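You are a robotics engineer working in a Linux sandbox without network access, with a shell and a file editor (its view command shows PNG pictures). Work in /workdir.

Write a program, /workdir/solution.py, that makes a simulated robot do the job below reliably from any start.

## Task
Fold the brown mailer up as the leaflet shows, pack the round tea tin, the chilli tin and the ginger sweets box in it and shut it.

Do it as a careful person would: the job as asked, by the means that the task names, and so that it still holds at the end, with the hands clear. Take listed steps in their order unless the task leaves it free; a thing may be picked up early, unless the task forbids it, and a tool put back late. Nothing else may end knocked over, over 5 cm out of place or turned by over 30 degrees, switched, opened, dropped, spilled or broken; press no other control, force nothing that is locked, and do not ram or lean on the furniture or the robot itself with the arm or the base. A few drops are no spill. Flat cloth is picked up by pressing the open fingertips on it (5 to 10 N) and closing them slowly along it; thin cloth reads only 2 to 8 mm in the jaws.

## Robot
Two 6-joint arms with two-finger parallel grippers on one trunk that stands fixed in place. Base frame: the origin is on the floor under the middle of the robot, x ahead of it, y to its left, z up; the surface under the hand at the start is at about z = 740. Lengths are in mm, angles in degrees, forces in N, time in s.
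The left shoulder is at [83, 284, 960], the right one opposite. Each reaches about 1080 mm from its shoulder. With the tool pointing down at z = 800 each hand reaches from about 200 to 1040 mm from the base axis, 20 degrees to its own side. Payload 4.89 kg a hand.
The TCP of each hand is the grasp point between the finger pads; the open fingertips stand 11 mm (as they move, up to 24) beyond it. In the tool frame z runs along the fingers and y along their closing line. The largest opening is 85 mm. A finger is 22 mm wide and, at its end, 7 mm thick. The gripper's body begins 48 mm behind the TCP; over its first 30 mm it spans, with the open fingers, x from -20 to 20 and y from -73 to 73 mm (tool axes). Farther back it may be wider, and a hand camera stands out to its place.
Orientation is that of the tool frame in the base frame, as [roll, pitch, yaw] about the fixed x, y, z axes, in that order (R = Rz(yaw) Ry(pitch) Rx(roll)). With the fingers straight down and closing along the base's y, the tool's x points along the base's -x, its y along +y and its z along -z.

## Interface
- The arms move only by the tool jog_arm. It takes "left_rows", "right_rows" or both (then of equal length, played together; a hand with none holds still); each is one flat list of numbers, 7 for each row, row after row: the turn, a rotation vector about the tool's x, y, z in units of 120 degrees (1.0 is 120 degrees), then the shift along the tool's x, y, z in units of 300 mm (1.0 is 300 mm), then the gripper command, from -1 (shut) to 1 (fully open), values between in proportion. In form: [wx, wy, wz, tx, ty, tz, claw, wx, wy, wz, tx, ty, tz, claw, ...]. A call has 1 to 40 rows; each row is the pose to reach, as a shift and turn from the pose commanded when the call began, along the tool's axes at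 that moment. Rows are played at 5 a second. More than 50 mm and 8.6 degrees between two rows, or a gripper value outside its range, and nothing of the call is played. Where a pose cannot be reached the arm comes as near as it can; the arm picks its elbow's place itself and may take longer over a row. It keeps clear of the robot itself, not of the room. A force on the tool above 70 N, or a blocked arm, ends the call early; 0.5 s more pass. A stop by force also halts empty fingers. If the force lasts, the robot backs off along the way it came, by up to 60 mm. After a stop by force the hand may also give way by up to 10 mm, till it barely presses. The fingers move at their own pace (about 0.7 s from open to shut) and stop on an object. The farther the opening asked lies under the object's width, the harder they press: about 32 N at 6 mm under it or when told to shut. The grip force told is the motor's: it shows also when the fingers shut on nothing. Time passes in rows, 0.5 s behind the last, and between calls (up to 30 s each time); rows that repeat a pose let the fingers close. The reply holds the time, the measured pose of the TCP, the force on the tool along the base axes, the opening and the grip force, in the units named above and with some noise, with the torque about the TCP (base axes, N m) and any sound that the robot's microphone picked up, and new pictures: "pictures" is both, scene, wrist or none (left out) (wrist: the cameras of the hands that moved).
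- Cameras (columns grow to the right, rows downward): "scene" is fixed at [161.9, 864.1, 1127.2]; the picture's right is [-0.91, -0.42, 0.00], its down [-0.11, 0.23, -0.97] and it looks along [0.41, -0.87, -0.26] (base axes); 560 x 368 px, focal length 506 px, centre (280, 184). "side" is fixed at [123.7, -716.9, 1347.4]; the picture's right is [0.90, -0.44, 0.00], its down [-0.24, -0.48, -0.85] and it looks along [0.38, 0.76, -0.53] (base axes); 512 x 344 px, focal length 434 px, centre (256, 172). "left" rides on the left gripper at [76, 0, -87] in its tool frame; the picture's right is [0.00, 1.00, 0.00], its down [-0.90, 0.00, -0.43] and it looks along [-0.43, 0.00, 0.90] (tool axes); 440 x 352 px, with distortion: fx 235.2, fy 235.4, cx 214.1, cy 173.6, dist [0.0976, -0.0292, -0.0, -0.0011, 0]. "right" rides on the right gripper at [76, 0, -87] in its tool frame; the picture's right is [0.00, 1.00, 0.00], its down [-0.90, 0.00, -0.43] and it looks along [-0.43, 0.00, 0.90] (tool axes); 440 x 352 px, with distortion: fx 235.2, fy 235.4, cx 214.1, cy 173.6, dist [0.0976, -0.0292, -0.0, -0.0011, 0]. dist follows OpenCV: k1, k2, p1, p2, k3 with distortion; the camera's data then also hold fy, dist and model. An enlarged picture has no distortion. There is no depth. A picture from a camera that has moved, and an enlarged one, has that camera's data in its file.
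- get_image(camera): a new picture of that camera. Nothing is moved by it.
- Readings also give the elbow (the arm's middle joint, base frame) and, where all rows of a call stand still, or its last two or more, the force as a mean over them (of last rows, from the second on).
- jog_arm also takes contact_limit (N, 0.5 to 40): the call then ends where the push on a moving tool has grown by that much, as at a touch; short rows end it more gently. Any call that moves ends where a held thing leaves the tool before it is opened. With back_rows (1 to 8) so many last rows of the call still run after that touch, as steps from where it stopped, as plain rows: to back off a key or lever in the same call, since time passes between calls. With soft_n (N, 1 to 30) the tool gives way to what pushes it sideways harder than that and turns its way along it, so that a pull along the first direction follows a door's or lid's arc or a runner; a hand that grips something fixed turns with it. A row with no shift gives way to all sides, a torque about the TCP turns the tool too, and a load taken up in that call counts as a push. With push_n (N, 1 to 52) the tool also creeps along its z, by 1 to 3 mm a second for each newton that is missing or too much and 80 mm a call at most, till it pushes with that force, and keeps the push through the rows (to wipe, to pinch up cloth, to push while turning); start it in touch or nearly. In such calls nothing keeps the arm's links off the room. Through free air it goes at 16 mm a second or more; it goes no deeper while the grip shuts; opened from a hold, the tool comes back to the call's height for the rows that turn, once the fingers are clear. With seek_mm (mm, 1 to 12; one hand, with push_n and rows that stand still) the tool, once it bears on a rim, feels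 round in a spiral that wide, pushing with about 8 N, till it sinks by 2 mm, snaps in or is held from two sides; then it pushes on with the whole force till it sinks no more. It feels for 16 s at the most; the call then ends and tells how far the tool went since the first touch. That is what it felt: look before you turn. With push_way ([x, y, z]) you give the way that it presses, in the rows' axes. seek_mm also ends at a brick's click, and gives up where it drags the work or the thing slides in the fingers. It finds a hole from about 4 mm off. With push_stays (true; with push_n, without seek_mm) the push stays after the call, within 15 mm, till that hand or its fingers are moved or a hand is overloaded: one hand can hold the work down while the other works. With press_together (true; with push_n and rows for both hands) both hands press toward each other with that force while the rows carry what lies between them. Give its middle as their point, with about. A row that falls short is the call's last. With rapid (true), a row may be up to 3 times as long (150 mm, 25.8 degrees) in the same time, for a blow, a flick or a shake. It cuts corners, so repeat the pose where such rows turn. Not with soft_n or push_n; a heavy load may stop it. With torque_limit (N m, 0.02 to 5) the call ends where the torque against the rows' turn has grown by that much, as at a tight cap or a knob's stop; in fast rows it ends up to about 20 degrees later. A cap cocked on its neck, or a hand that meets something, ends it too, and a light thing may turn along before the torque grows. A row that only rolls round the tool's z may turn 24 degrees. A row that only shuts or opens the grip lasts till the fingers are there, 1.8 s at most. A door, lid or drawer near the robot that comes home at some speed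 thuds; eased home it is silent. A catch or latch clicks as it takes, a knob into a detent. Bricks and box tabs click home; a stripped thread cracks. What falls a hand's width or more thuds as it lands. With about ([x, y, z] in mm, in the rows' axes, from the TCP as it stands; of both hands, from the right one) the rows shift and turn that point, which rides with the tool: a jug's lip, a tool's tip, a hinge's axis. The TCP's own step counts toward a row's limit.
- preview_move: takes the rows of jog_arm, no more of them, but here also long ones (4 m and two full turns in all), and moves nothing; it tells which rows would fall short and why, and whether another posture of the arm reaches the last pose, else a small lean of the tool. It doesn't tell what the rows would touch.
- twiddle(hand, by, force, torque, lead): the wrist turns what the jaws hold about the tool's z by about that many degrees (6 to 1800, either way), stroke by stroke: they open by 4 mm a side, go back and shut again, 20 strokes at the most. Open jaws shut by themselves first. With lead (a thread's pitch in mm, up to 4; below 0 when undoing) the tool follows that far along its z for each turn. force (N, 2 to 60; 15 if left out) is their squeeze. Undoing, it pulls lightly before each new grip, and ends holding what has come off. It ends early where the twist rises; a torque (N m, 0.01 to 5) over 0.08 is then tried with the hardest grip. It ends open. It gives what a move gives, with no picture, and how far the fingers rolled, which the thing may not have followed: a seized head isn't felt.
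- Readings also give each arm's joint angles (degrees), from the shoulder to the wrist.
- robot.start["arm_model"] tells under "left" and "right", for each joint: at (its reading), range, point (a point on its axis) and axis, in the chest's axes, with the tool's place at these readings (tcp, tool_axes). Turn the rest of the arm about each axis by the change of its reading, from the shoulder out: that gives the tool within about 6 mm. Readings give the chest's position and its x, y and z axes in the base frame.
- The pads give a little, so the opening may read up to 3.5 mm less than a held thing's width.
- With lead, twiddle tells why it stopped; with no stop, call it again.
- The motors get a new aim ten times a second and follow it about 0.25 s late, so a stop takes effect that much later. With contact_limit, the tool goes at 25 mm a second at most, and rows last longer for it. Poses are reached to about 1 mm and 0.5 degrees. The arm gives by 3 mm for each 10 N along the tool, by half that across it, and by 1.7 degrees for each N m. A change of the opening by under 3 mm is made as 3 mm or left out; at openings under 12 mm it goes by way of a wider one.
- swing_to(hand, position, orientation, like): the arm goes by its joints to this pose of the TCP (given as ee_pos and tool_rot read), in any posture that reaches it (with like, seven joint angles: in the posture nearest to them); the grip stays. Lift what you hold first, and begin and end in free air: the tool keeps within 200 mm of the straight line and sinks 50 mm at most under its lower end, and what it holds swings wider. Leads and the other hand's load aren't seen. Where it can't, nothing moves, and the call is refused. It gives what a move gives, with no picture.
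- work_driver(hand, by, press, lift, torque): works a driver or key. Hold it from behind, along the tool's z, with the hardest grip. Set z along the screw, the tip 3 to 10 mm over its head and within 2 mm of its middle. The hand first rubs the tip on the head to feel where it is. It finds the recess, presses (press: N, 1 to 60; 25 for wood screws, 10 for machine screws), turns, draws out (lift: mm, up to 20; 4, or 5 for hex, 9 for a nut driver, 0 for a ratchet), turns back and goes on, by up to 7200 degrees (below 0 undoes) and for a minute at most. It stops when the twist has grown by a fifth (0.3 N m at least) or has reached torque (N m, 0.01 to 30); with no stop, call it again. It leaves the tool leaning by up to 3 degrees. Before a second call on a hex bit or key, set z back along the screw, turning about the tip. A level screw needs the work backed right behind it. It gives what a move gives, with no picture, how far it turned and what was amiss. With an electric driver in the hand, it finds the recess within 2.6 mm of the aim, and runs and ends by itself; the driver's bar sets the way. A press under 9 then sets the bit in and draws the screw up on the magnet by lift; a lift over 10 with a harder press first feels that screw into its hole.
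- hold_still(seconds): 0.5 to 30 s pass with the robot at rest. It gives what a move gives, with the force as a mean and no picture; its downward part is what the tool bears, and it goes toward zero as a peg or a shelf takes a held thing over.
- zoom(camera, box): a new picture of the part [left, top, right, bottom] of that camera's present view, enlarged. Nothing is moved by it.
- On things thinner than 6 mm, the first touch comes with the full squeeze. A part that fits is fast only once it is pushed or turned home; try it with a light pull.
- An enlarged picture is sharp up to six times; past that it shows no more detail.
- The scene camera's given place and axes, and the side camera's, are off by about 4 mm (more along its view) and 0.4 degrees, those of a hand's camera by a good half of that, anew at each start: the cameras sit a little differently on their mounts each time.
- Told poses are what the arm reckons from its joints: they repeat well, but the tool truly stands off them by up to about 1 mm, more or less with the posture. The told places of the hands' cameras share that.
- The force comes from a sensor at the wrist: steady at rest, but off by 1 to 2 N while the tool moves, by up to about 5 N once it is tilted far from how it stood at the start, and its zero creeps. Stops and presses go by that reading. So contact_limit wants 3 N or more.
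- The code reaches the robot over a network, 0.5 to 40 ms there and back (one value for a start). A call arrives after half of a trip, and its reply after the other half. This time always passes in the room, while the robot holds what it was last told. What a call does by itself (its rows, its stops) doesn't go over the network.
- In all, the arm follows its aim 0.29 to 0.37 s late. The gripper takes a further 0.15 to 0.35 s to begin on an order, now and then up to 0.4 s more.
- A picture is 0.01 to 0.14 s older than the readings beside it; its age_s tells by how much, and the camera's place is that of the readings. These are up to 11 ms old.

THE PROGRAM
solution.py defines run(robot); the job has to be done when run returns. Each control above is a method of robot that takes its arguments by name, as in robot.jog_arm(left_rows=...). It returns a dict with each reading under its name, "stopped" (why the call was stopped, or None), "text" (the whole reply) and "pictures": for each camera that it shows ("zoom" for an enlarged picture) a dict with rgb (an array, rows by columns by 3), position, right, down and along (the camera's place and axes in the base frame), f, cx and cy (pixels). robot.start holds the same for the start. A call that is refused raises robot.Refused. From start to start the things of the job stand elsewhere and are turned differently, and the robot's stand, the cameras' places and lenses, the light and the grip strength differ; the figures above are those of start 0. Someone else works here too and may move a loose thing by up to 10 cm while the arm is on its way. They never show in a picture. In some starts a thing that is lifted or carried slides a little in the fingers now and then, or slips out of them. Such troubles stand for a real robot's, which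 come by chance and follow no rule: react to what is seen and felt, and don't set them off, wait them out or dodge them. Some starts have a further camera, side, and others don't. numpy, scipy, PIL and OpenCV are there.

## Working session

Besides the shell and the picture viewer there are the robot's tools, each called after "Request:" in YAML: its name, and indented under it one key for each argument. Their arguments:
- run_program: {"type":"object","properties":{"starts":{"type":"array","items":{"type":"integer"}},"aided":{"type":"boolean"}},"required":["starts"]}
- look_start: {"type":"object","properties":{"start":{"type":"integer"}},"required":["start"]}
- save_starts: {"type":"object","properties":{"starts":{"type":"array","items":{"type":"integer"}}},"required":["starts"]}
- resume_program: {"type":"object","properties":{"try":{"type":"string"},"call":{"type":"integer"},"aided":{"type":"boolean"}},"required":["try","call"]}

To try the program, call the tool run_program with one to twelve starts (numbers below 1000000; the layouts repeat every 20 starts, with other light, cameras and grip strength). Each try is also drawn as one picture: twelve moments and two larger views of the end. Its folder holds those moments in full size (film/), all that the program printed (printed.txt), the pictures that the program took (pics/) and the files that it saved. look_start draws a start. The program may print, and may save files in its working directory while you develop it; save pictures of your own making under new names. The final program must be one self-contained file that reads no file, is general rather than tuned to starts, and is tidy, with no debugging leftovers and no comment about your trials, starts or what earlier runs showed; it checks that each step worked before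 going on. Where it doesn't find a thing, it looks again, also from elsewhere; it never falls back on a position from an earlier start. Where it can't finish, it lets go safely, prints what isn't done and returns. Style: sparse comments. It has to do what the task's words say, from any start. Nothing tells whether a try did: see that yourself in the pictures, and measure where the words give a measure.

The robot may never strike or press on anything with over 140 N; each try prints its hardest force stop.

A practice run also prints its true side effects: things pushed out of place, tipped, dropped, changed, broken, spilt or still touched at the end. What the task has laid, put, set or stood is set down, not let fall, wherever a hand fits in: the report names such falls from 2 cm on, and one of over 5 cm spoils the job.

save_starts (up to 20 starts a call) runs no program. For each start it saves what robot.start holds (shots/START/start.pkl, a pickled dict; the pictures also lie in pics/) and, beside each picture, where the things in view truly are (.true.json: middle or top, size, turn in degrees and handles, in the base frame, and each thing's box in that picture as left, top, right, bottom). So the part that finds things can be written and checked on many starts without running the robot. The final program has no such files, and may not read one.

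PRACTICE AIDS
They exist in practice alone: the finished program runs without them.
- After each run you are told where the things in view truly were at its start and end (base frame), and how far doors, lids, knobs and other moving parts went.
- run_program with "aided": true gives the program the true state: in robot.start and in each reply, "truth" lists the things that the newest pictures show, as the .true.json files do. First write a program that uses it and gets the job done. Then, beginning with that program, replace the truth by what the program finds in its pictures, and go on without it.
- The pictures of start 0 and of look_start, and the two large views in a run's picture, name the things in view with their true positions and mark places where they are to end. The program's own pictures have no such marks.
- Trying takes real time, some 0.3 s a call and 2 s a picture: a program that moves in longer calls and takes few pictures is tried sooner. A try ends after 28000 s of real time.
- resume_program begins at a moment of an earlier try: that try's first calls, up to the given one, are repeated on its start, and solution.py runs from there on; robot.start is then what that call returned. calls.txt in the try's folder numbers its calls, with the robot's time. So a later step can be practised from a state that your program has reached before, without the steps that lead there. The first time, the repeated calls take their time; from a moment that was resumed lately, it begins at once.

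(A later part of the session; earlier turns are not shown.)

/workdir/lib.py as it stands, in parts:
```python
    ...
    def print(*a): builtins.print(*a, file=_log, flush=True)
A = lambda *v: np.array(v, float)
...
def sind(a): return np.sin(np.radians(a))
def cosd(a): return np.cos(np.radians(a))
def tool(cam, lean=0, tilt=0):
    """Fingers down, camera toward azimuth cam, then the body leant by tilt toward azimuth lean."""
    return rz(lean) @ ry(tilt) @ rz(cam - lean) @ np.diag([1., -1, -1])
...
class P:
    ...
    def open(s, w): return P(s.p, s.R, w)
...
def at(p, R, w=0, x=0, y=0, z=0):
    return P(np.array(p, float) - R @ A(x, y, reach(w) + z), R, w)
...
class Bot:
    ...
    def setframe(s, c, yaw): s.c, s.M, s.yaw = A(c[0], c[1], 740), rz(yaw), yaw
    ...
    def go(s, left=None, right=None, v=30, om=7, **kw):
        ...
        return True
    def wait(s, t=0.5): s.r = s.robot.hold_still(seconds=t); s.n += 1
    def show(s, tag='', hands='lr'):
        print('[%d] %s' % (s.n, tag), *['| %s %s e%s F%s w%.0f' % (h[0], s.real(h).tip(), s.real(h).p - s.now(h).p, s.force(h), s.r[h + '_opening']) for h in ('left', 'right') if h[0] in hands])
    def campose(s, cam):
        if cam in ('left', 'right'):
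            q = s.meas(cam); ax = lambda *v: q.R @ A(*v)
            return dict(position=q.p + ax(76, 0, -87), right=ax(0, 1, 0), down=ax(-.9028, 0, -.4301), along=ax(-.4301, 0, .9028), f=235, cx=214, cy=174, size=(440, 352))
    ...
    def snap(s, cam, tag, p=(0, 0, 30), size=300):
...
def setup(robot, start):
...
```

```bash
cd /workdir; ./L; ./M 5 0.6
```

```text
/workdir/runs/014_start18
[2]  | l [29.8 -9.1 7.4] e[0.1 0.9 6.3] F[-1.1 -1.0 13.8] w77 | r [151.0 -78.2 0.2] e[0.0 -0.2 -0.0] F[0.2 0.2 0.9] w0
[3]  | l [29.3 -8.9 7.3] e[-0.4 1.1 6.2] F[-3.3 -0.6 13.4] w77 | r [145.0 -78.7 0.6] e[1.8 -0.7 0.4] F[7.3 -1.4 0.9] w0
[4] a 8 | l [29.3 -8.9 7.3] e[-0.4 1.1 6.2] F[-3.0 -0.5 13.2] w77 | r [144.2 -78.7 6.5] e[1.5 -0.7 -0.6] F[5.1 -1.8 0.0] w0
   <5 a8> box [-1.0 0.0 1.0] yaw -0 tilt 0, Rfront ear 7
[6] a 16 | l [29.2 -8.8 7.3] e[-0.5 1.2 6.2] F[-3.4 -0.5 13.1] w77 | r [142.8 -78.4 13.4] e[1.5 -0.4 -0.3] F[6.0 -1.1 0.3] w0
   <7 a16> box [-1.0 0.0 1.0] yaw -0 tilt 0, Rfront ear 15
[8] a 24 | l [29.2 -8.8 7.3] e[-0.5 1.2 6.2] F[-3.5 -0.6 13.4] w77 | r [140.4 -78.1 20.6] e[1.4 -0.1 0.4] F[6.0 -0.6 1.4] w0
   <9 a24> box [-1.0 0.0 1.0] yaw -0 tilt 0, Rfront ear 24
[10] a 35 | l [29.2 -8.8 7.3] e[-0.5 1.2 6.2] F[-3.5 -0.6 13.1] w77 | r [136.1 -78.4 29.0] e[1.5 -0.5 0.7] F[5.3 -1.3 2.4] w0
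   <11 a35> box [-1.0 0.0 1.0] yaw -0 tilt 0, Rfront ear 35
[12] a 50 | l [29.2 -8.8 7.3] e[-0.5 1.2 6.2] F[-3.2 -0.8 13.2] w77 | r [127.7 -78.2 38.6] e[1.5 -0.3 0.8] F[4.0 -1.5 2.6] w0
   <13 a50> box [-1.0 0.0 1.0] yaw -0 tilt 0, Rfront ear 49
[14] a 65 | l [29.2 -8.8 7.3] e[-0.5 1.2 6.2] F[-2.9 -0.5 13.3] w77 | r [116.7 -78.1 45.8] e[0.8 -0.2 1.2] F[3.2 -1.2 4.3] w0
   <15 a65> box [-1.0 0.0 1.0] yaw -0 tilt 0, Rfront ear 64
[16]  | l [29.2 -8.8 7.3] e[-0.5 1.2 6.2] F[-3.3 -0.5 13.2] w77 | r [156.0 -78.8 50.5] e[0.1 -0.9 0.5] F[-0.6 -0.1 0.2] w0
   <17 rel> box [-1.0 0.0 1.0] yaw -0 tilt 0, Rfront ear 30
[19] a 90 | l [29.3 -8.7 7.3] e[-0.4 1.3 6.2] F[-2.8 -0.6 13.1] w77 | r [97.8 -77.8 43.7] e[0.4 0.1 0.2] F[0.5 -0.3 -0.1] w0
   <20 a90> box [-1.0 0.0 1.0] yaw -0 tilt 0, Rfront ear 88
[21] back | r [137.5 -78.3 19.2] e[-0.1 -0.3 -0.3] F[0.1 -0.5 0.4] w0
   <22 rel> box [-1.0 0.0 1.0] yaw -0 tilt 0, Rfront ear 44
[23] a 110 | l [29.3 -8.7 7.3] e[-0.4 1.3 6.2] F[-2.6 -0.4 13.4] w77 | r [83.3 -77.7 41.8] e[0.2 0.3 0.3] F[0.9 -0.2 0.1] w0
   <24 a110> box [0.0 1.0 1.0] yaw -0 tilt 0, Rfront ear 108
[25] back | r [125.7 -77.7 32.0] e[-0.0 0.2 0.3] F[-0.5 0.3 0.8] w0
   <26 rel> box [0.0 1.0 1.0] yaw -0 tilt 0, Rfront ear 55
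[27] a 130 | l [29.4 -8.7 7.3] e[-0.3 1.3 6.2] F[-2.3 -0.4 13.3] w77 | r [70.1 -78.0 34.5] e[0.0 -0.1 -0.2] F[0.4 -0.0 0.9] w0
   <28 a130> box [0.0 1.0 1.0] yaw -0 tilt 0, Rfront ear 129
[29] back | r [110.6 -78.4 39.7] e[0.4 -0.4 0.7] F[-0.3 -0.3 -0.1] w0
   <30 rel> box [0.0 1.0 1.0] yaw -0 tilt 0, Rfront ear 73
   <32 rel> box [0.0 1.0 1.0] yaw -0 tilt 0, Rfront ear 74
[35]  | l [29.6 -8.7 7.3] e[-0.1 1.3 6.2] F[-2.2 -0.2 13.3] w77 | r [221.7 0.2 0.5] e[2.6 0.1 0.3] F[6.8 -0.5 1.9] w0
[36] a 8 | l [29.5 -8.6 7.3] e[-0.2 1.4 6.2] F[-2.3 -0.3 13.2] w77 | r [219.9 0.3 17.3] e[1.9 0.3 0.1] F[5.4 -0.4 0.2] w0
   <37 a8> box [0.0 1.0 1.0] yaw -0 tilt 0, Rfront ear 67, Rinner 5, Router 3, Rtop 5
[38] a 16 | l [29.5 -8.6 7.3] e[-0.2 1.4 6.2] F[-2.5 -0.4 13.3] w77 | r [215.4 -0.1 34.4] e[1.0 -0.2 0.5] F[4.7 0.5 0.4] w0
   <39 a16> box [0.0 1.0 1.0] yaw -0 tilt 0, Rfront ear 67, Rinner 9, Router 7, Rtop 10
[40] a 24 | l [29.5 -8.6 7.3] e[-0.2 1.4 6.2] F[-2.4 -0.1 13.3] w77 | r [209.2 -0.5 49.8] e[0.5 -0.5 -0.1] F[2.7 0.4 0.3] w0
   <41 a24> box [0.0 1.0 1.0] yaw -0 tilt 0, Rfront ear 67, Rinner 10, Router 13, Rtop 11
[42] a 35 | l [29.5 -8.6 7.3] e[-0.2 1.4 6.2] F[-2.1 -0.3 13.4] w77 | r [197.1 -0.4 70.3] e[-0.2 -0.5 0.1] F[0.1 -0.3 -0.3] w0
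   <43 a35> box [0.0 1.0 1.0] yaw -0 tilt 0, Rfront ear 67, Rinner -1, Router 1, Rtop -1
[44] a 50 | l [29.5 -8.6 7.3] e[-0.2 1.4 6.2] F[-2.2 -0.2 13.0] w77 | r [176.2 -0.4 94.0] e[0.1 -0.4 0.3] F[0.3 -0.3 -0.1] w0
   <45 a50> box [0.0 1.0 1.0] yaw -0 tilt 0, Rfront ear 67, Rinner -1, Router 1, Rtop -1
   <47 rel> box [0.0 1.0 1.0] yaw -0 tilt 0, Rfront ear 67, Rinner -1, Router 1, Rtop -1
69.53818702697754
```

```bash
cd /workdir; python3 - <<'E'
s=open('lib.py').read()
s=s.replace("    def wait(s, t=0.5): s.r = s.robot.hold_still(seconds=t); s.n += 1","""    def wait(s, t=0.5): s.r = s.robot.hold_still(seconds=t); s.n += 1
    def mark(s, tag):
        pickle.dump(dict(n=s.n, cmd={h: (q.p, q.R, q.w) for h, q in s.cmd.items()}, c=s.c, yaw=s.yaw), open('mark_%s.pkl' % tag, 'wb')); print('MARK', tag, s.n)
    def load(s, run, tag):
        d = pickle.load(open('/workdir/runs/%s/mark_%s.pkl' % (run, tag), 'rb'))
        s.n = d['n']; s.cmd = {h: P(*q) for h, q in d['cmd'].items()}; s.setframe(d['c'], d['yaw'])""")
open('lib.py','w').write(s)
E
cat > exp.py <<'E'
def run(robot):
    b = setup(robot, 18)
    t0 = time.time()
    H = lambda z: at((-10, 10, z), tool(180, 180, 30), 75, x=11)
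    F = lambda x, z, y=-78, t=0: at((x, y, z), tool(0, 0, t), 0, x=-11)
    b.go(left=[H(150), H(15)], right=[F(145, 150), F(145, 12)])
    b.go(left=H(-4), right=F(140, 0.2), v=5)
    def arc(a, x0=85, r=47, y=-78): return F(x0 + r * cosd(a), 0.2 + (r + 2) * sind(a), y)
    b.go(right=[arc(0)] * 2, v=3)
    b.go(right=[arc(a) for a in np.arange(0, 66, 5)])
    b.go(right=[F(110, 60), F(145, 50), F(145, 12)])
    def push(a, r=42):
        if a < 80: return F(85 + 49.7 * cosd(a) + 1.5 * sind(a), max(1, 49.7 * sind(a) - 9))
        if a > 150: return F(85 + 49.7 * cosd(a) - 3, 1.5 + 49.7 * sind(a) - 1.5 * cosd(a)) if 0 else F(85 + r * cosd(a) + 1.5 * sind(a), 1.5 + r * sind(a) - 1.5 * cosd(a))
        return F(85 + r * cosd(a) + 1.5 * sind(a), 1.5 + r * sind(a) - 1.5 * cosd(a))
    for a1, t in ((100, 0), (100, 0), (100, 30), (150, 0), (150, 30), (165, 0), (175, 0)):
        b.go(right=[push(a) for a in np.arange(20, a1, 8)] + [push(a1)] * 2); b.show('a %s' % a1, 'r')
        if t: b.wait(t); b.show('held', 'r')
        b.snap('side', 'a%d' % a1, (100, -80, 20), 150)
        b.go(right=[push(a) for a in np.arange(a1, 20, -12)] + [push(20)])
        b.snap('side', 'rel', (100, -80, 20), 150)
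    b.wait(30); b.snap('side', 'rel30', (100, -80, 20), 150)
    G = lambda a: at((85 + 42 * cosd(a) - 1.5 * sind(a), -78, 1.5 + 42 * sind(a) + 1.5 * cosd(a)), tool(0), 0, x=11)
    for a1 in (45, 2):
        b.go(right=[F(145, 70), G(130) + A(0, 0, 40), G(130)] + [G(a) for a in np.arange(120, a1, -8)] + [G(a1)] * 2); b.show('rev %d' % a1, 'r')
        b.snap('side', 'rev', (100, -80, 20), 150)
        b.go(right=[G(a) for a in np.arange(a1, 130, 12)] + [G(130) + A(0, 0, 40)])
        b.snap('side', 'rel', (100, -80, 20), 150)
    print(time.time() - t0)
E
```

```text
(no output)
```

Request:
run_program:
  starts: [18]
  aided: true

```text
start 18: the program ran to its end; ended at 171 s after 45 calls; force stops 0; side effects: parcel is still touched; picture: runs/015_start18/film.png
truly, at the start (base frame, mm): brown mailer middle [460.0, -147.0, 741.0], turned -88.0 degrees; round tea tin middle [468.0, 153.0, 751.0], turned 128.0 degrees; brown mailer inside top [464.0, -147.0, 743.0], turned -88.0 degrees; chilli tin middle [572.0, 208.0, 752.0], turned 128.0 degrees; ginger sweets box middle [619.0, 106.0, 750.0], turned -68.0 degrees; brown mailer right back ear middle [546.0, -253.0, 741.0], turned to 0.0 degrees (shut 90.0, open 0.0); brown mailer right lid wing middle [629.0, -240.0, 741.0], turned to 0.0 degrees (shut 90.0, open 0.0); brown mailer right outer wall middle [464.0, -265.0, 741.0], turned to -0.0 degrees (shut 90.0, open 0.0); brown mailer right wall top middle [465.0, -298.0, 741.0], turned to 0.0 degrees (shut 90.0, open 0.0); brown mailer right inner wall middle [467.0, -330.0, 741.0], turned to 0.0 degrees (shut 90.0, open 0.0); brown mailer back wall middle [543.0, -144.0, 741.0], turned to -0.0 degrees (shut 90.0, open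 0.0); brown mailer lid middle [625.0, -141.0, 741.0], turned to -0.0 degrees (shut 90.0, open 0.0); brown mailer right front ear middle [382.0, -259.0, 741.0], turned to -0.0 degrees (shut 90.0, open 0.0); brown mailer tuck flap middle [703.0, -138.0, 741.0], turned to -0.0 degrees (shut 90.0, open 0.0); brown mailer front wall middle [377.0, -150.0, 741.0], turned to 0.0 degrees (shut 90.0, open 0.0); mailer leaflet middle [864.0, -226.0, 873.0], turned -85.0 degrees
truly, at the end (base frame, mm): brown mailer middle [460.0, -147.0, 741.0], turned -88.0 degrees; round tea tin middle [468.0, 153.0, 751.0], turned 128.0 degrees; brown mailer inside top [464.0, -147.0, 743.0], turned -88.0 degrees; chilli tin middle [572.0, 208.0, 752.0], turned 128.0 degrees; ginger sweets box middle [619.0, 106.0, 750.0], turned -68.0 degrees; brown mailer back wall middle [544.0, -144.0, 741.0], turned to 0.0 degrees (shut 90.0, open 0.0); brown mailer front wall middle [377.0, -149.0, 741.0], turned to 0.0 degrees (shut 90.0, open 0.0); brown mailer right front ear middle [381.0, -254.0, 755.0], turned to 33.3 degrees (shut 90.0, open 0.0); brown mailer left outer wall middle [457.0, -29.0, 742.0], turned to 0.0 degrees (shut 90.0, open 0.0); brown mailer left back ear middle [539.0, -36.0, 742.0], turned to 0.0 degrees (shut 90.0, open 0.0); brown mailer right outer wall middle [464.0, -265.0, 742.0], turned to 0.0 degrees (shut 90.0, open 0.0); brown mailer right back ear middle [546.0, -253.0, 742.0], turned to 0.0 degrees (shut 90.0, open 0.0); brown mailer left front ear middle [375.0, -41.0, 742.0], turned to 0.0 degrees (shut 90.0, open 0.0); brown mailer left wall top middle [455.0, 4.0, 742.0], turned to -0.0 degrees (shut 90.0, open 0.0); brown mailer lid middle [626.0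, -142.0, 742.0], turned to -0.0 degrees (shut 90.0, open 0.0); brown mailer right wall top middle [465.0, -298.0, 742.0], turned to -0.0 degrees (shut 90.0, open 0.0)
truly, parts that move: brown mailer right back ear turns from 90 (shut) to 0 (open) degrees: 0 at the start, 0 to 0 on the way, 0 at the end; brown mailer right lid wing turns from 90 (shut) to 0 (open) degrees: 0 at the start, 0 to 0 on the way, 0 at the end; brown mailer right outer wall turns from 90 (shut) to 0 (open) degrees: -0 at the start, -0 to -0 on the way, 0 at the end; brown mailer right wall top turns from 90 (shut) to 0 (open) degrees: 0 at the start, 0 to 0 on the way, -0 at the end; brown mailer right inner wall turns from 90 (shut) to 0 (open) degrees: 0 at the start, 0 to 0 on the way, -0 at the end; brown mailer back wall turns from 90 (shut) to 0 (open) degrees: -0 at the start, -0 to -0 on the way, 0 at the end; brown mailer lid turns from 90 (shut) to 0 (open) degrees: -0 at the start, -0 to -0 on the way, -0 at the end; brown mailer right front ear turns from 90 (shut) to 0 (open) degrees: -0 at the start, -0 to 172 on the way, 33.3 at the end
```

```bash
cd /workdir; ./L; ./M 5 0.6
```

```text
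/workdir/runs/015_start18
[6] a 100 | r [90.2 -78.3 43.5] e[-0.0 -0.3 0.3] F[1.2 0.7 -0.1] w0
   <7 a100> box [0.0 0.0 1.0] yaw -0 tilt 0, Rfront ear 98
   <9 rel> box [0.0 0.0 1.0] yaw -0 tilt 0, Rfront ear 49
[10] a 100 | r [90.5 -78.0 42.9] e[0.3 -0.0 -0.3] F[0.8 -0.0 0.2] w0
   <11 a100> box [0.0 0.0 1.0] yaw -0 tilt 0, Rfront ear 98
   <13 rel> box [0.0 0.0 1.0] yaw -0 tilt 0, Rfront ear 52
[14] a 100 | r [90.8 -78.3 43.6] e[0.6 -0.3 0.4] F[0.7 0.6 -0.2] w0
[15] held | r [90.9 -78.4 43.6] e[0.7 -0.4 0.4] F[1.2 0.1 0.0] w0
   <16 a100> box [0.0 0.0 1.0] yaw -0 tilt 0, Rfront ear 98
   <18 rel> box [0.0 0.0 1.0] yaw -0 tilt 0, Rfront ear 57
[19] a 150 | r [60.3 -78.2 24.1] e[-0.0 -0.2 0.3] F[1.2 -0.5 0.4] w0
   <20 a150> box [0.0 0.0 1.0] yaw -0 tilt 0, Rfront ear 149
   <22 rel> box [0.0 0.0 1.0] yaw -0 tilt 0, Rfront ear 78
[23] a 150 | r [60.1 -78.3 23.9] e[-0.2 -0.3 0.1] F[0.5 0.2 0.3] w0
[24] held | r [60.1 -78.3 24.0] e[-0.2 -0.3 0.2] F[1.1 0.2 0.4] w0
   <25 a150> box [0.0 0.0 1.0] yaw -0 tilt 0, Rfront ear 149
   <27 rel> box [0.0 0.0 1.0] yaw -0 tilt 0, Rfront ear 89
[28] a 165 | r [56.0 -78.1 14.3] e[0.2 -0.1 0.4] F[0.3 -0.1 0.1] w0
   <29 a165> box [0.0 0.0 1.0] yaw -0 tilt 0, Rfront ear 164
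   <31 rel> box [0.0 0.0 1.0] yaw -0 tilt 0, Rfront ear 93
[32] a 175 | r [54.5 -78.4 8.3] e[0.2 -0.4 1.6] F[1.6 -2.5 5.6] w0
   <33 a175> box [0.0 0.0 1.0] yaw -0 tilt 0, Rfront ear 172
   <35 rel> box [0.0 0.0 1.0] yaw -0 tilt 0, Rfront ear 98
   <37 rel30> box [0.0 0.0 1.0] yaw -0 tilt 0, Rfront ear 98
[38] rev 45 | r [102.5 -78.3 32.6] e[-0.2 -0.3 0.3] F[-0.6 -0.1 0.2] w0
   <39 rev> box [0.0 0.0 1.0] yaw -0 tilt 0, Rfront ear 45
   <41 rel> box [0.0 0.0 1.0] yaw -0 tilt 0, Rfront ear 75
[42] rev 2 | r [116.5 -78.2 4.6] e[0.6 -0.2 0.1] F[-0.7 -0.4 0.9] w0
   <43 rev> box [0.0 0.0 1.0] yaw -0 tilt 0, Rfront ear 2
   <45 rel> box [0.0 0.0 1.0] yaw -0 tilt 0, Rfront ear 33
116.06686902046204
```

```bash
cd /workdir; ls; cat lib.py; cat exp.py; cat solution.py; cat L M
```

```text
L
M
exp.py
geo.py
h.py
lib.py
mont.py
pics
rect.py
runs
shots
solution.py
start0
tab.py
v
import numpy as np, pickle, time, json, os
from scipy.spatial.transform import Rotation as Rot
from PIL import Image
np.set_printoptions(precision=1, suppress=True, linewidth=200, formatter={'float': lambda x: '%.1f' % x})
_log = open('log.txt', 'a') if '__file__' not in globals() else None
if _log:
    import builtins
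    def print(*a): builtins.print(*a, file=_log, flush=True)
A = lambda *v: np.array(v, float)
def rx(a): return Rot.from_euler('x', a, degrees=True).as_matrix()
def ry(a): return Rot.from_euler('y', a, degrees=True).as_matrix()
def rz(a): return Rot.from_euler('z', a, degrees=True).as_matrix()
def sind(a): return np.sin(np.radians(a))
def cosd(a): return np.cos(np.radians(a))
def tool(cam, lean=0, tilt=0):
    """Fingers down, camera toward azimuth cam, then the body leant by tilt toward azimuth lean."""
    return rz(lean) @ ry(tilt) @ rz(cam - lean) @ np.diag([1., -1, -1])
def reach(w):
    return 11 + np.sqrt(57.5**2 - (37 - (85 - w) / 2)**2) - 44
class P:
    def __init__(s, p, R, w): s.p, s.R, s.w = np.array(p, float), np.array(R, float), float(w)
    def __add__(s, d): return P(s.p + d, s.R, s.w)
    def open(s, w): return P(s.p, s.R, w)
    def tip(s, x=0, y=0, z=0): return s.p + s.R @ A(x, y, reach(s.w) + z)
def at(p, R, w=0, x=0, y=0, z=0):
    return P(np.array(p, float) - R @ A(x, y, reach(w) + z), R, w)
def mix(a, b, t):
    v = Rot.from_matrix(a.R.T @ b.R).as_rotvec()
    return P(a.p + (b.p - a.p) * t, a.R @ Rot.from_rotvec(v * t).as_matrix(), a.w + (b.w - a.w) * t)
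def nrows(a, b, v, om):
    return int(np.ceil(max(np.linalg.norm(b.p - a.p) / v, np.degrees(Rot.from_matrix(a.R.T @ b.R).magnitude()) / om, 1e-3)))
class Bot:
    def __init__(s, robot):
        s.robot = robot; s.r = robot.start; s.cmd = {}; s.n = 0
        s.c, s.M = np.zeros(3), np.eye(3)
        for h in ('left', 'right'): s.sync(h); s.cmd[h].w = min(85, max(0, s.r[h + '_opening']))
    def setframe(s, c, yaw): s.c, s.M, s.yaw = A(c[0], c[1], 740), rz(yaw), yaw
    def meas(s, h): return P(s.r[h + '_ee_pos'], Rot.from_euler('xyz', s.r[h + '_tool_rot'], degrees=True).as_matrix(), s.r[h + '_opening'])
    def sync(s, h):
        w = s.cmd[h].w if h in s.cmd else 85
        s.cmd[h] = s.meas(h).open(w)
    def W(s, q): return P(s.c + s.M @ q.p, s.M @ q.R, q.w)
    def Lc(s, q): return P(s.M.T @ (q.p - s.c), s.M.T @ q.R, q.w)
    def now(s, h): return s.Lc(s.cmd[h])
    def real(s, h): return s.Lc(s.meas(h))
    def force(s, h): return s.M.T @ np.array(s.r[h + '_force'])
    def rows(s, h, seq):
        c = s.cmd[h]; out = []
        for q in seq:
            out += list(Rot.from_matrix(c.R.T @ q.R).as_rotvec(degrees=True) / 120) + list(c.R.T @ (q.p - c.p) / 300) + [min(1, max(-1, q.w / 42.5 - 1))]
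        return [float(x) for x in out]
    def go(s, left=None, right=None, v=30, om=7, **kw):
        ways = {h: [s.W(q) for q in (w if isinstance(w, list) else [w])] for h, w in (('left', left), ('right', right)) if w is not None}
        n = max(len(w) for w in ways.values())
        seq = {h: [] for h in ways}; last = {h: s.cmd[h] for h in ways}
        for i in range(n):
            nxt = {h: w[min(i, len(w) - 1)] for h, w in ways.items()}
            k = max(nrows(last[h], nxt[h], v, om) for h in ways)
            for h in ways: seq[h] += [mix(last[h], nxt[h], j / k) for j in range(1, k + 1)]
            last = nxt
        n = len(next(iter(seq.values())))
        for i in range(0, n, 40):
            s.r = s.robot.jog_arm(**{h + '_rows': s.rows(h, q[i:i + 40]) for h, q in seq.items()}, **kw); s.n += 1
            for h in seq: s.cmd[h] = seq[h][i:i + 40][-1]
            extra = [l for l in s.r['text'].split('\n') if not l.startswith(('time', 'left_', 'right_', 'chest', 'left joints', 'right joints', 'stops so far'))]
            if (extra or s.r["stopped"]) and "as was asked" not in s.r["text"]: print('  [%d]' % s.n, [e.split('; the commanded')[0] for e in extra] or s.r['stopped'])
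            if s.r['stopped'] or 'out of reach' in s.r['text']:
                for h in s.cmd: s.sync(h)
                return False
        return True
    def wait(s, t=0.5): s.r = s.robot.hold_still(seconds=t); s.n += 1
    def mark(s, tag):
        pickle.dump(dict(n=s.n, cmd={h: (q.p, q.R, q.w) for h, q in s.cmd.items()}, c=s.c, yaw=s.yaw), open('mark_%s.pkl' % tag, 'wb')); print('MARK', tag, s.n)
    def load(s, run, tag):
        d = pickle.load(open('/workdir/runs/%s/mark_%s.pkl' % (run, tag), 'rb'))
        s.n = d['n']; s.cmd = {h: P(*q) for h, q in d['cmd'].items()}; s.setframe(d['c'], d['yaw'])
    def show(s, tag='', hands='lr'):
        print('[%d] %s' % (s.n, tag), *['| %s %s e%s F%s w%.0f' % (h[0], s.real(h).tip(), s.real(h).p - s.now(h).p, s.force(h), s.r[h + '_opening']) for h in ('left', 'right') if h[0] in hands])
    def campose(s, cam):
        if cam in ('left', 'right'):
            q = s.meas(cam); ax = lambda *v: q.R @ A(*v)
            return dict(position=q.p + ax(76, 0, -87), right=ax(0, 1, 0), down=ax(-.9028, 0, -.4301), along=ax(-.4301, 0, .9028), f=235, cx=214, cy=174, size=(440, 352))
        p = s.fixed[cam]; return p
    def snap(s, cam, tag, p=(0, 0, 30), size=300):
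        c = s.campose(cam); d = s.c + s.M @ A(*p) - c['position']; z = d @ c['along']
        u, v = c['f'] * d @ c['right'] / z + c['cx'], c['f'] * d @ c['down'] / z + c['cy']
        Wd, Ht = c['size']; a = min(Wd / 2, c['f'] * size / z / 2); b = a * Ht / Wd
        u = min(max(u, a), Wd - a); v = min(max(v, b), Ht - b)
        r = s.robot.zoom(camera=cam, box=[int(u - a), int(v - b), int(u + a), int(v + b)]); s.n += 1
        os.makedirs('s', exist_ok=True)
        Image.fromarray(r['pictures']['zoom']['rgb']).save('s/%03d_%s_%s.png' % (s.n, tag, cam))
        s.truth = {t['name']: t for t in r.get('truth', [])}
        o = []
        for k, t in sorted(s.truth.items()):
            if 'now' in t: o.append('%s %.0f' % (k[13:].replace('right ', 'R').replace('left ', 'L').replace(' wall', '').replace('wall ', ''), t['now']))
            elif k == 'brown mailer': o.insert(0, 'box %s yaw %.0f tilt %s' % (s.M.T @ (A(*t['centre']) - s.c), t['yaw'] - s.yaw, t['tilt']))
        print('   <%d %s>' % (s.n, tag), ', '.join(x for x in o if not x.endswith((' 0', ' -0')) or x.startswith('box')))
        return r
def setup(robot, start):
    b = Bot(robot)
    d = pickle.load(open('/workdir/shots/%d/start.pkl' % start, 'rb'))
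    b.fixed = {k: dict(p, size=p['rgb'].shape[1::-1]) for k, p in d['pictures'].items() if k in ('scene', 'side')}
    T = {}
    for k in d['pictures']:
        for t in json.load(open('/workdir/shots/%d/pics/000_%s.true.json' % (start, k)))['things']: T[t['name']] = t
    c = A(*T['brown mailer']['centre']); v = A(*T['brown mailer tuck flap']['centre']) - c
    b.setframe(c, np.degrees(np.arctan2(v[1], v[0])) - 90); b.T = T
    return b
def run(robot):
    b = setup(robot, 18)
    t0 = time.time()
    H = lambda z: at((-10, 10, z), tool(180, 180, 30), 75, x=11)
    F = lambda x, z, y=-78, t=0: at((x, y, z), tool(0, 0, t), 0, x=-11)
    b.go(left=[H(150), H(15)], right=[F(145, 150), F(145, 12)])
    b.go(left=H(-4), right=F(140, 0.2), v=5)
    def arc(a, x0=85, r=47, y=-78): return F(x0 + r * cosd(a), 0.2 + (r + 2) * sind(a), y)
    b.go(right=[arc(0)] * 2, v=3)
    b.go(right=[arc(a) for a in np.arange(0, 66, 5)])
    b.go(right=[F(110, 60), F(145, 50), F(145, 12)])
    def push(a, r=42):
        if a < 80: return F(85 + 49.7 * cosd(a) + 1.5 * sind(a), max(1, 49.7 * sind(a) - 9))
        if a > 150: return F(85 + 49.7 * cosd(a) - 3, 1.5 + 49.7 * sind(a) - 1.5 * cosd(a)) if 0 else F(85 + r * cosd(a) + 1.5 * sind(a), 1.5 + r * sind(a) - 1.5 * cosd(a))
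        return F(85 + r * cosd(a) + 1.5 * sind(a), 1.5 + r * sind(a) - 1.5 * cosd(a))
    for a1, t in ((100, 0), (100, 0), (100, 30), (150, 0), (150, 30), (165, 0), (175, 0)):
        b.go(right=[push(a) for a in np.arange(20, a1, 8)] + [push(a1)] * 2); b.show('a %s' % a1, 'r')
        if t: b.wait(t); b.show('held', 'r')
        b.snap('side', 'a%d' % a1, (100, -80, 20), 150)
        b.go(right=[push(a) for a in np.arange(a1, 20, -12)] + [push(20)])
        b.snap('side', 'rel', (100, -80, 20), 150)
    b.wait(30); b.snap('side', 'rel30', (100, -80, 20), 150)
    G = lambda a: at((85 + 42 * cosd(a) - 1.5 * sind(a), -78, 1.5 + 42 * sind(a) + 1.5 * cosd(a)), tool(0), 0, x=11)
    for a1 in (45, 2):
        b.go(right=[F(145, 70), G(130) + A(0, 0, 40), G(130)] + [G(a) for a in np.arange(120, a1, -8)] + [G(a1)] * 2); b.show('rev %d' % a1, 'r')
        b.snap('side', 'rev', (100, -80, 20), 150)
        b.go(right=[G(a) for a in np.arange(a1, 130, 12)] + [G(130) + A(0, 0, 40)])
        b.snap('side', 'rel', (100, -80, 20), 150)
    print(time.time() - t0)
def run(robot):
    g = {}
    exec(open('/workdir/lib.py').read(), g)
    src = open('/workdir/exp.py').read()
    open('exp.py', 'w').write(src)
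    exec(compile(src, 'exp.py', 'exec'), g)
    g['run'](robot)
#!/bin/bash
d=$(ls -d /workdir/runs/* | tail -1); echo $d; cat $d/log.txt
#!/bin/bash
# M cols scale [patterns]
d=$(ls -d /workdir/runs/* | tail -1); c=$1; s=$2; shift; shift
if [ $# = 0 ]; then f=$(ls $d/s/*); else f=""; for p in "$@"; do f="$f $(ls $d/s/*$p*)"; done; fi
python3 /workdir/mont.py /workdir/v/m.png $c $s $f
```

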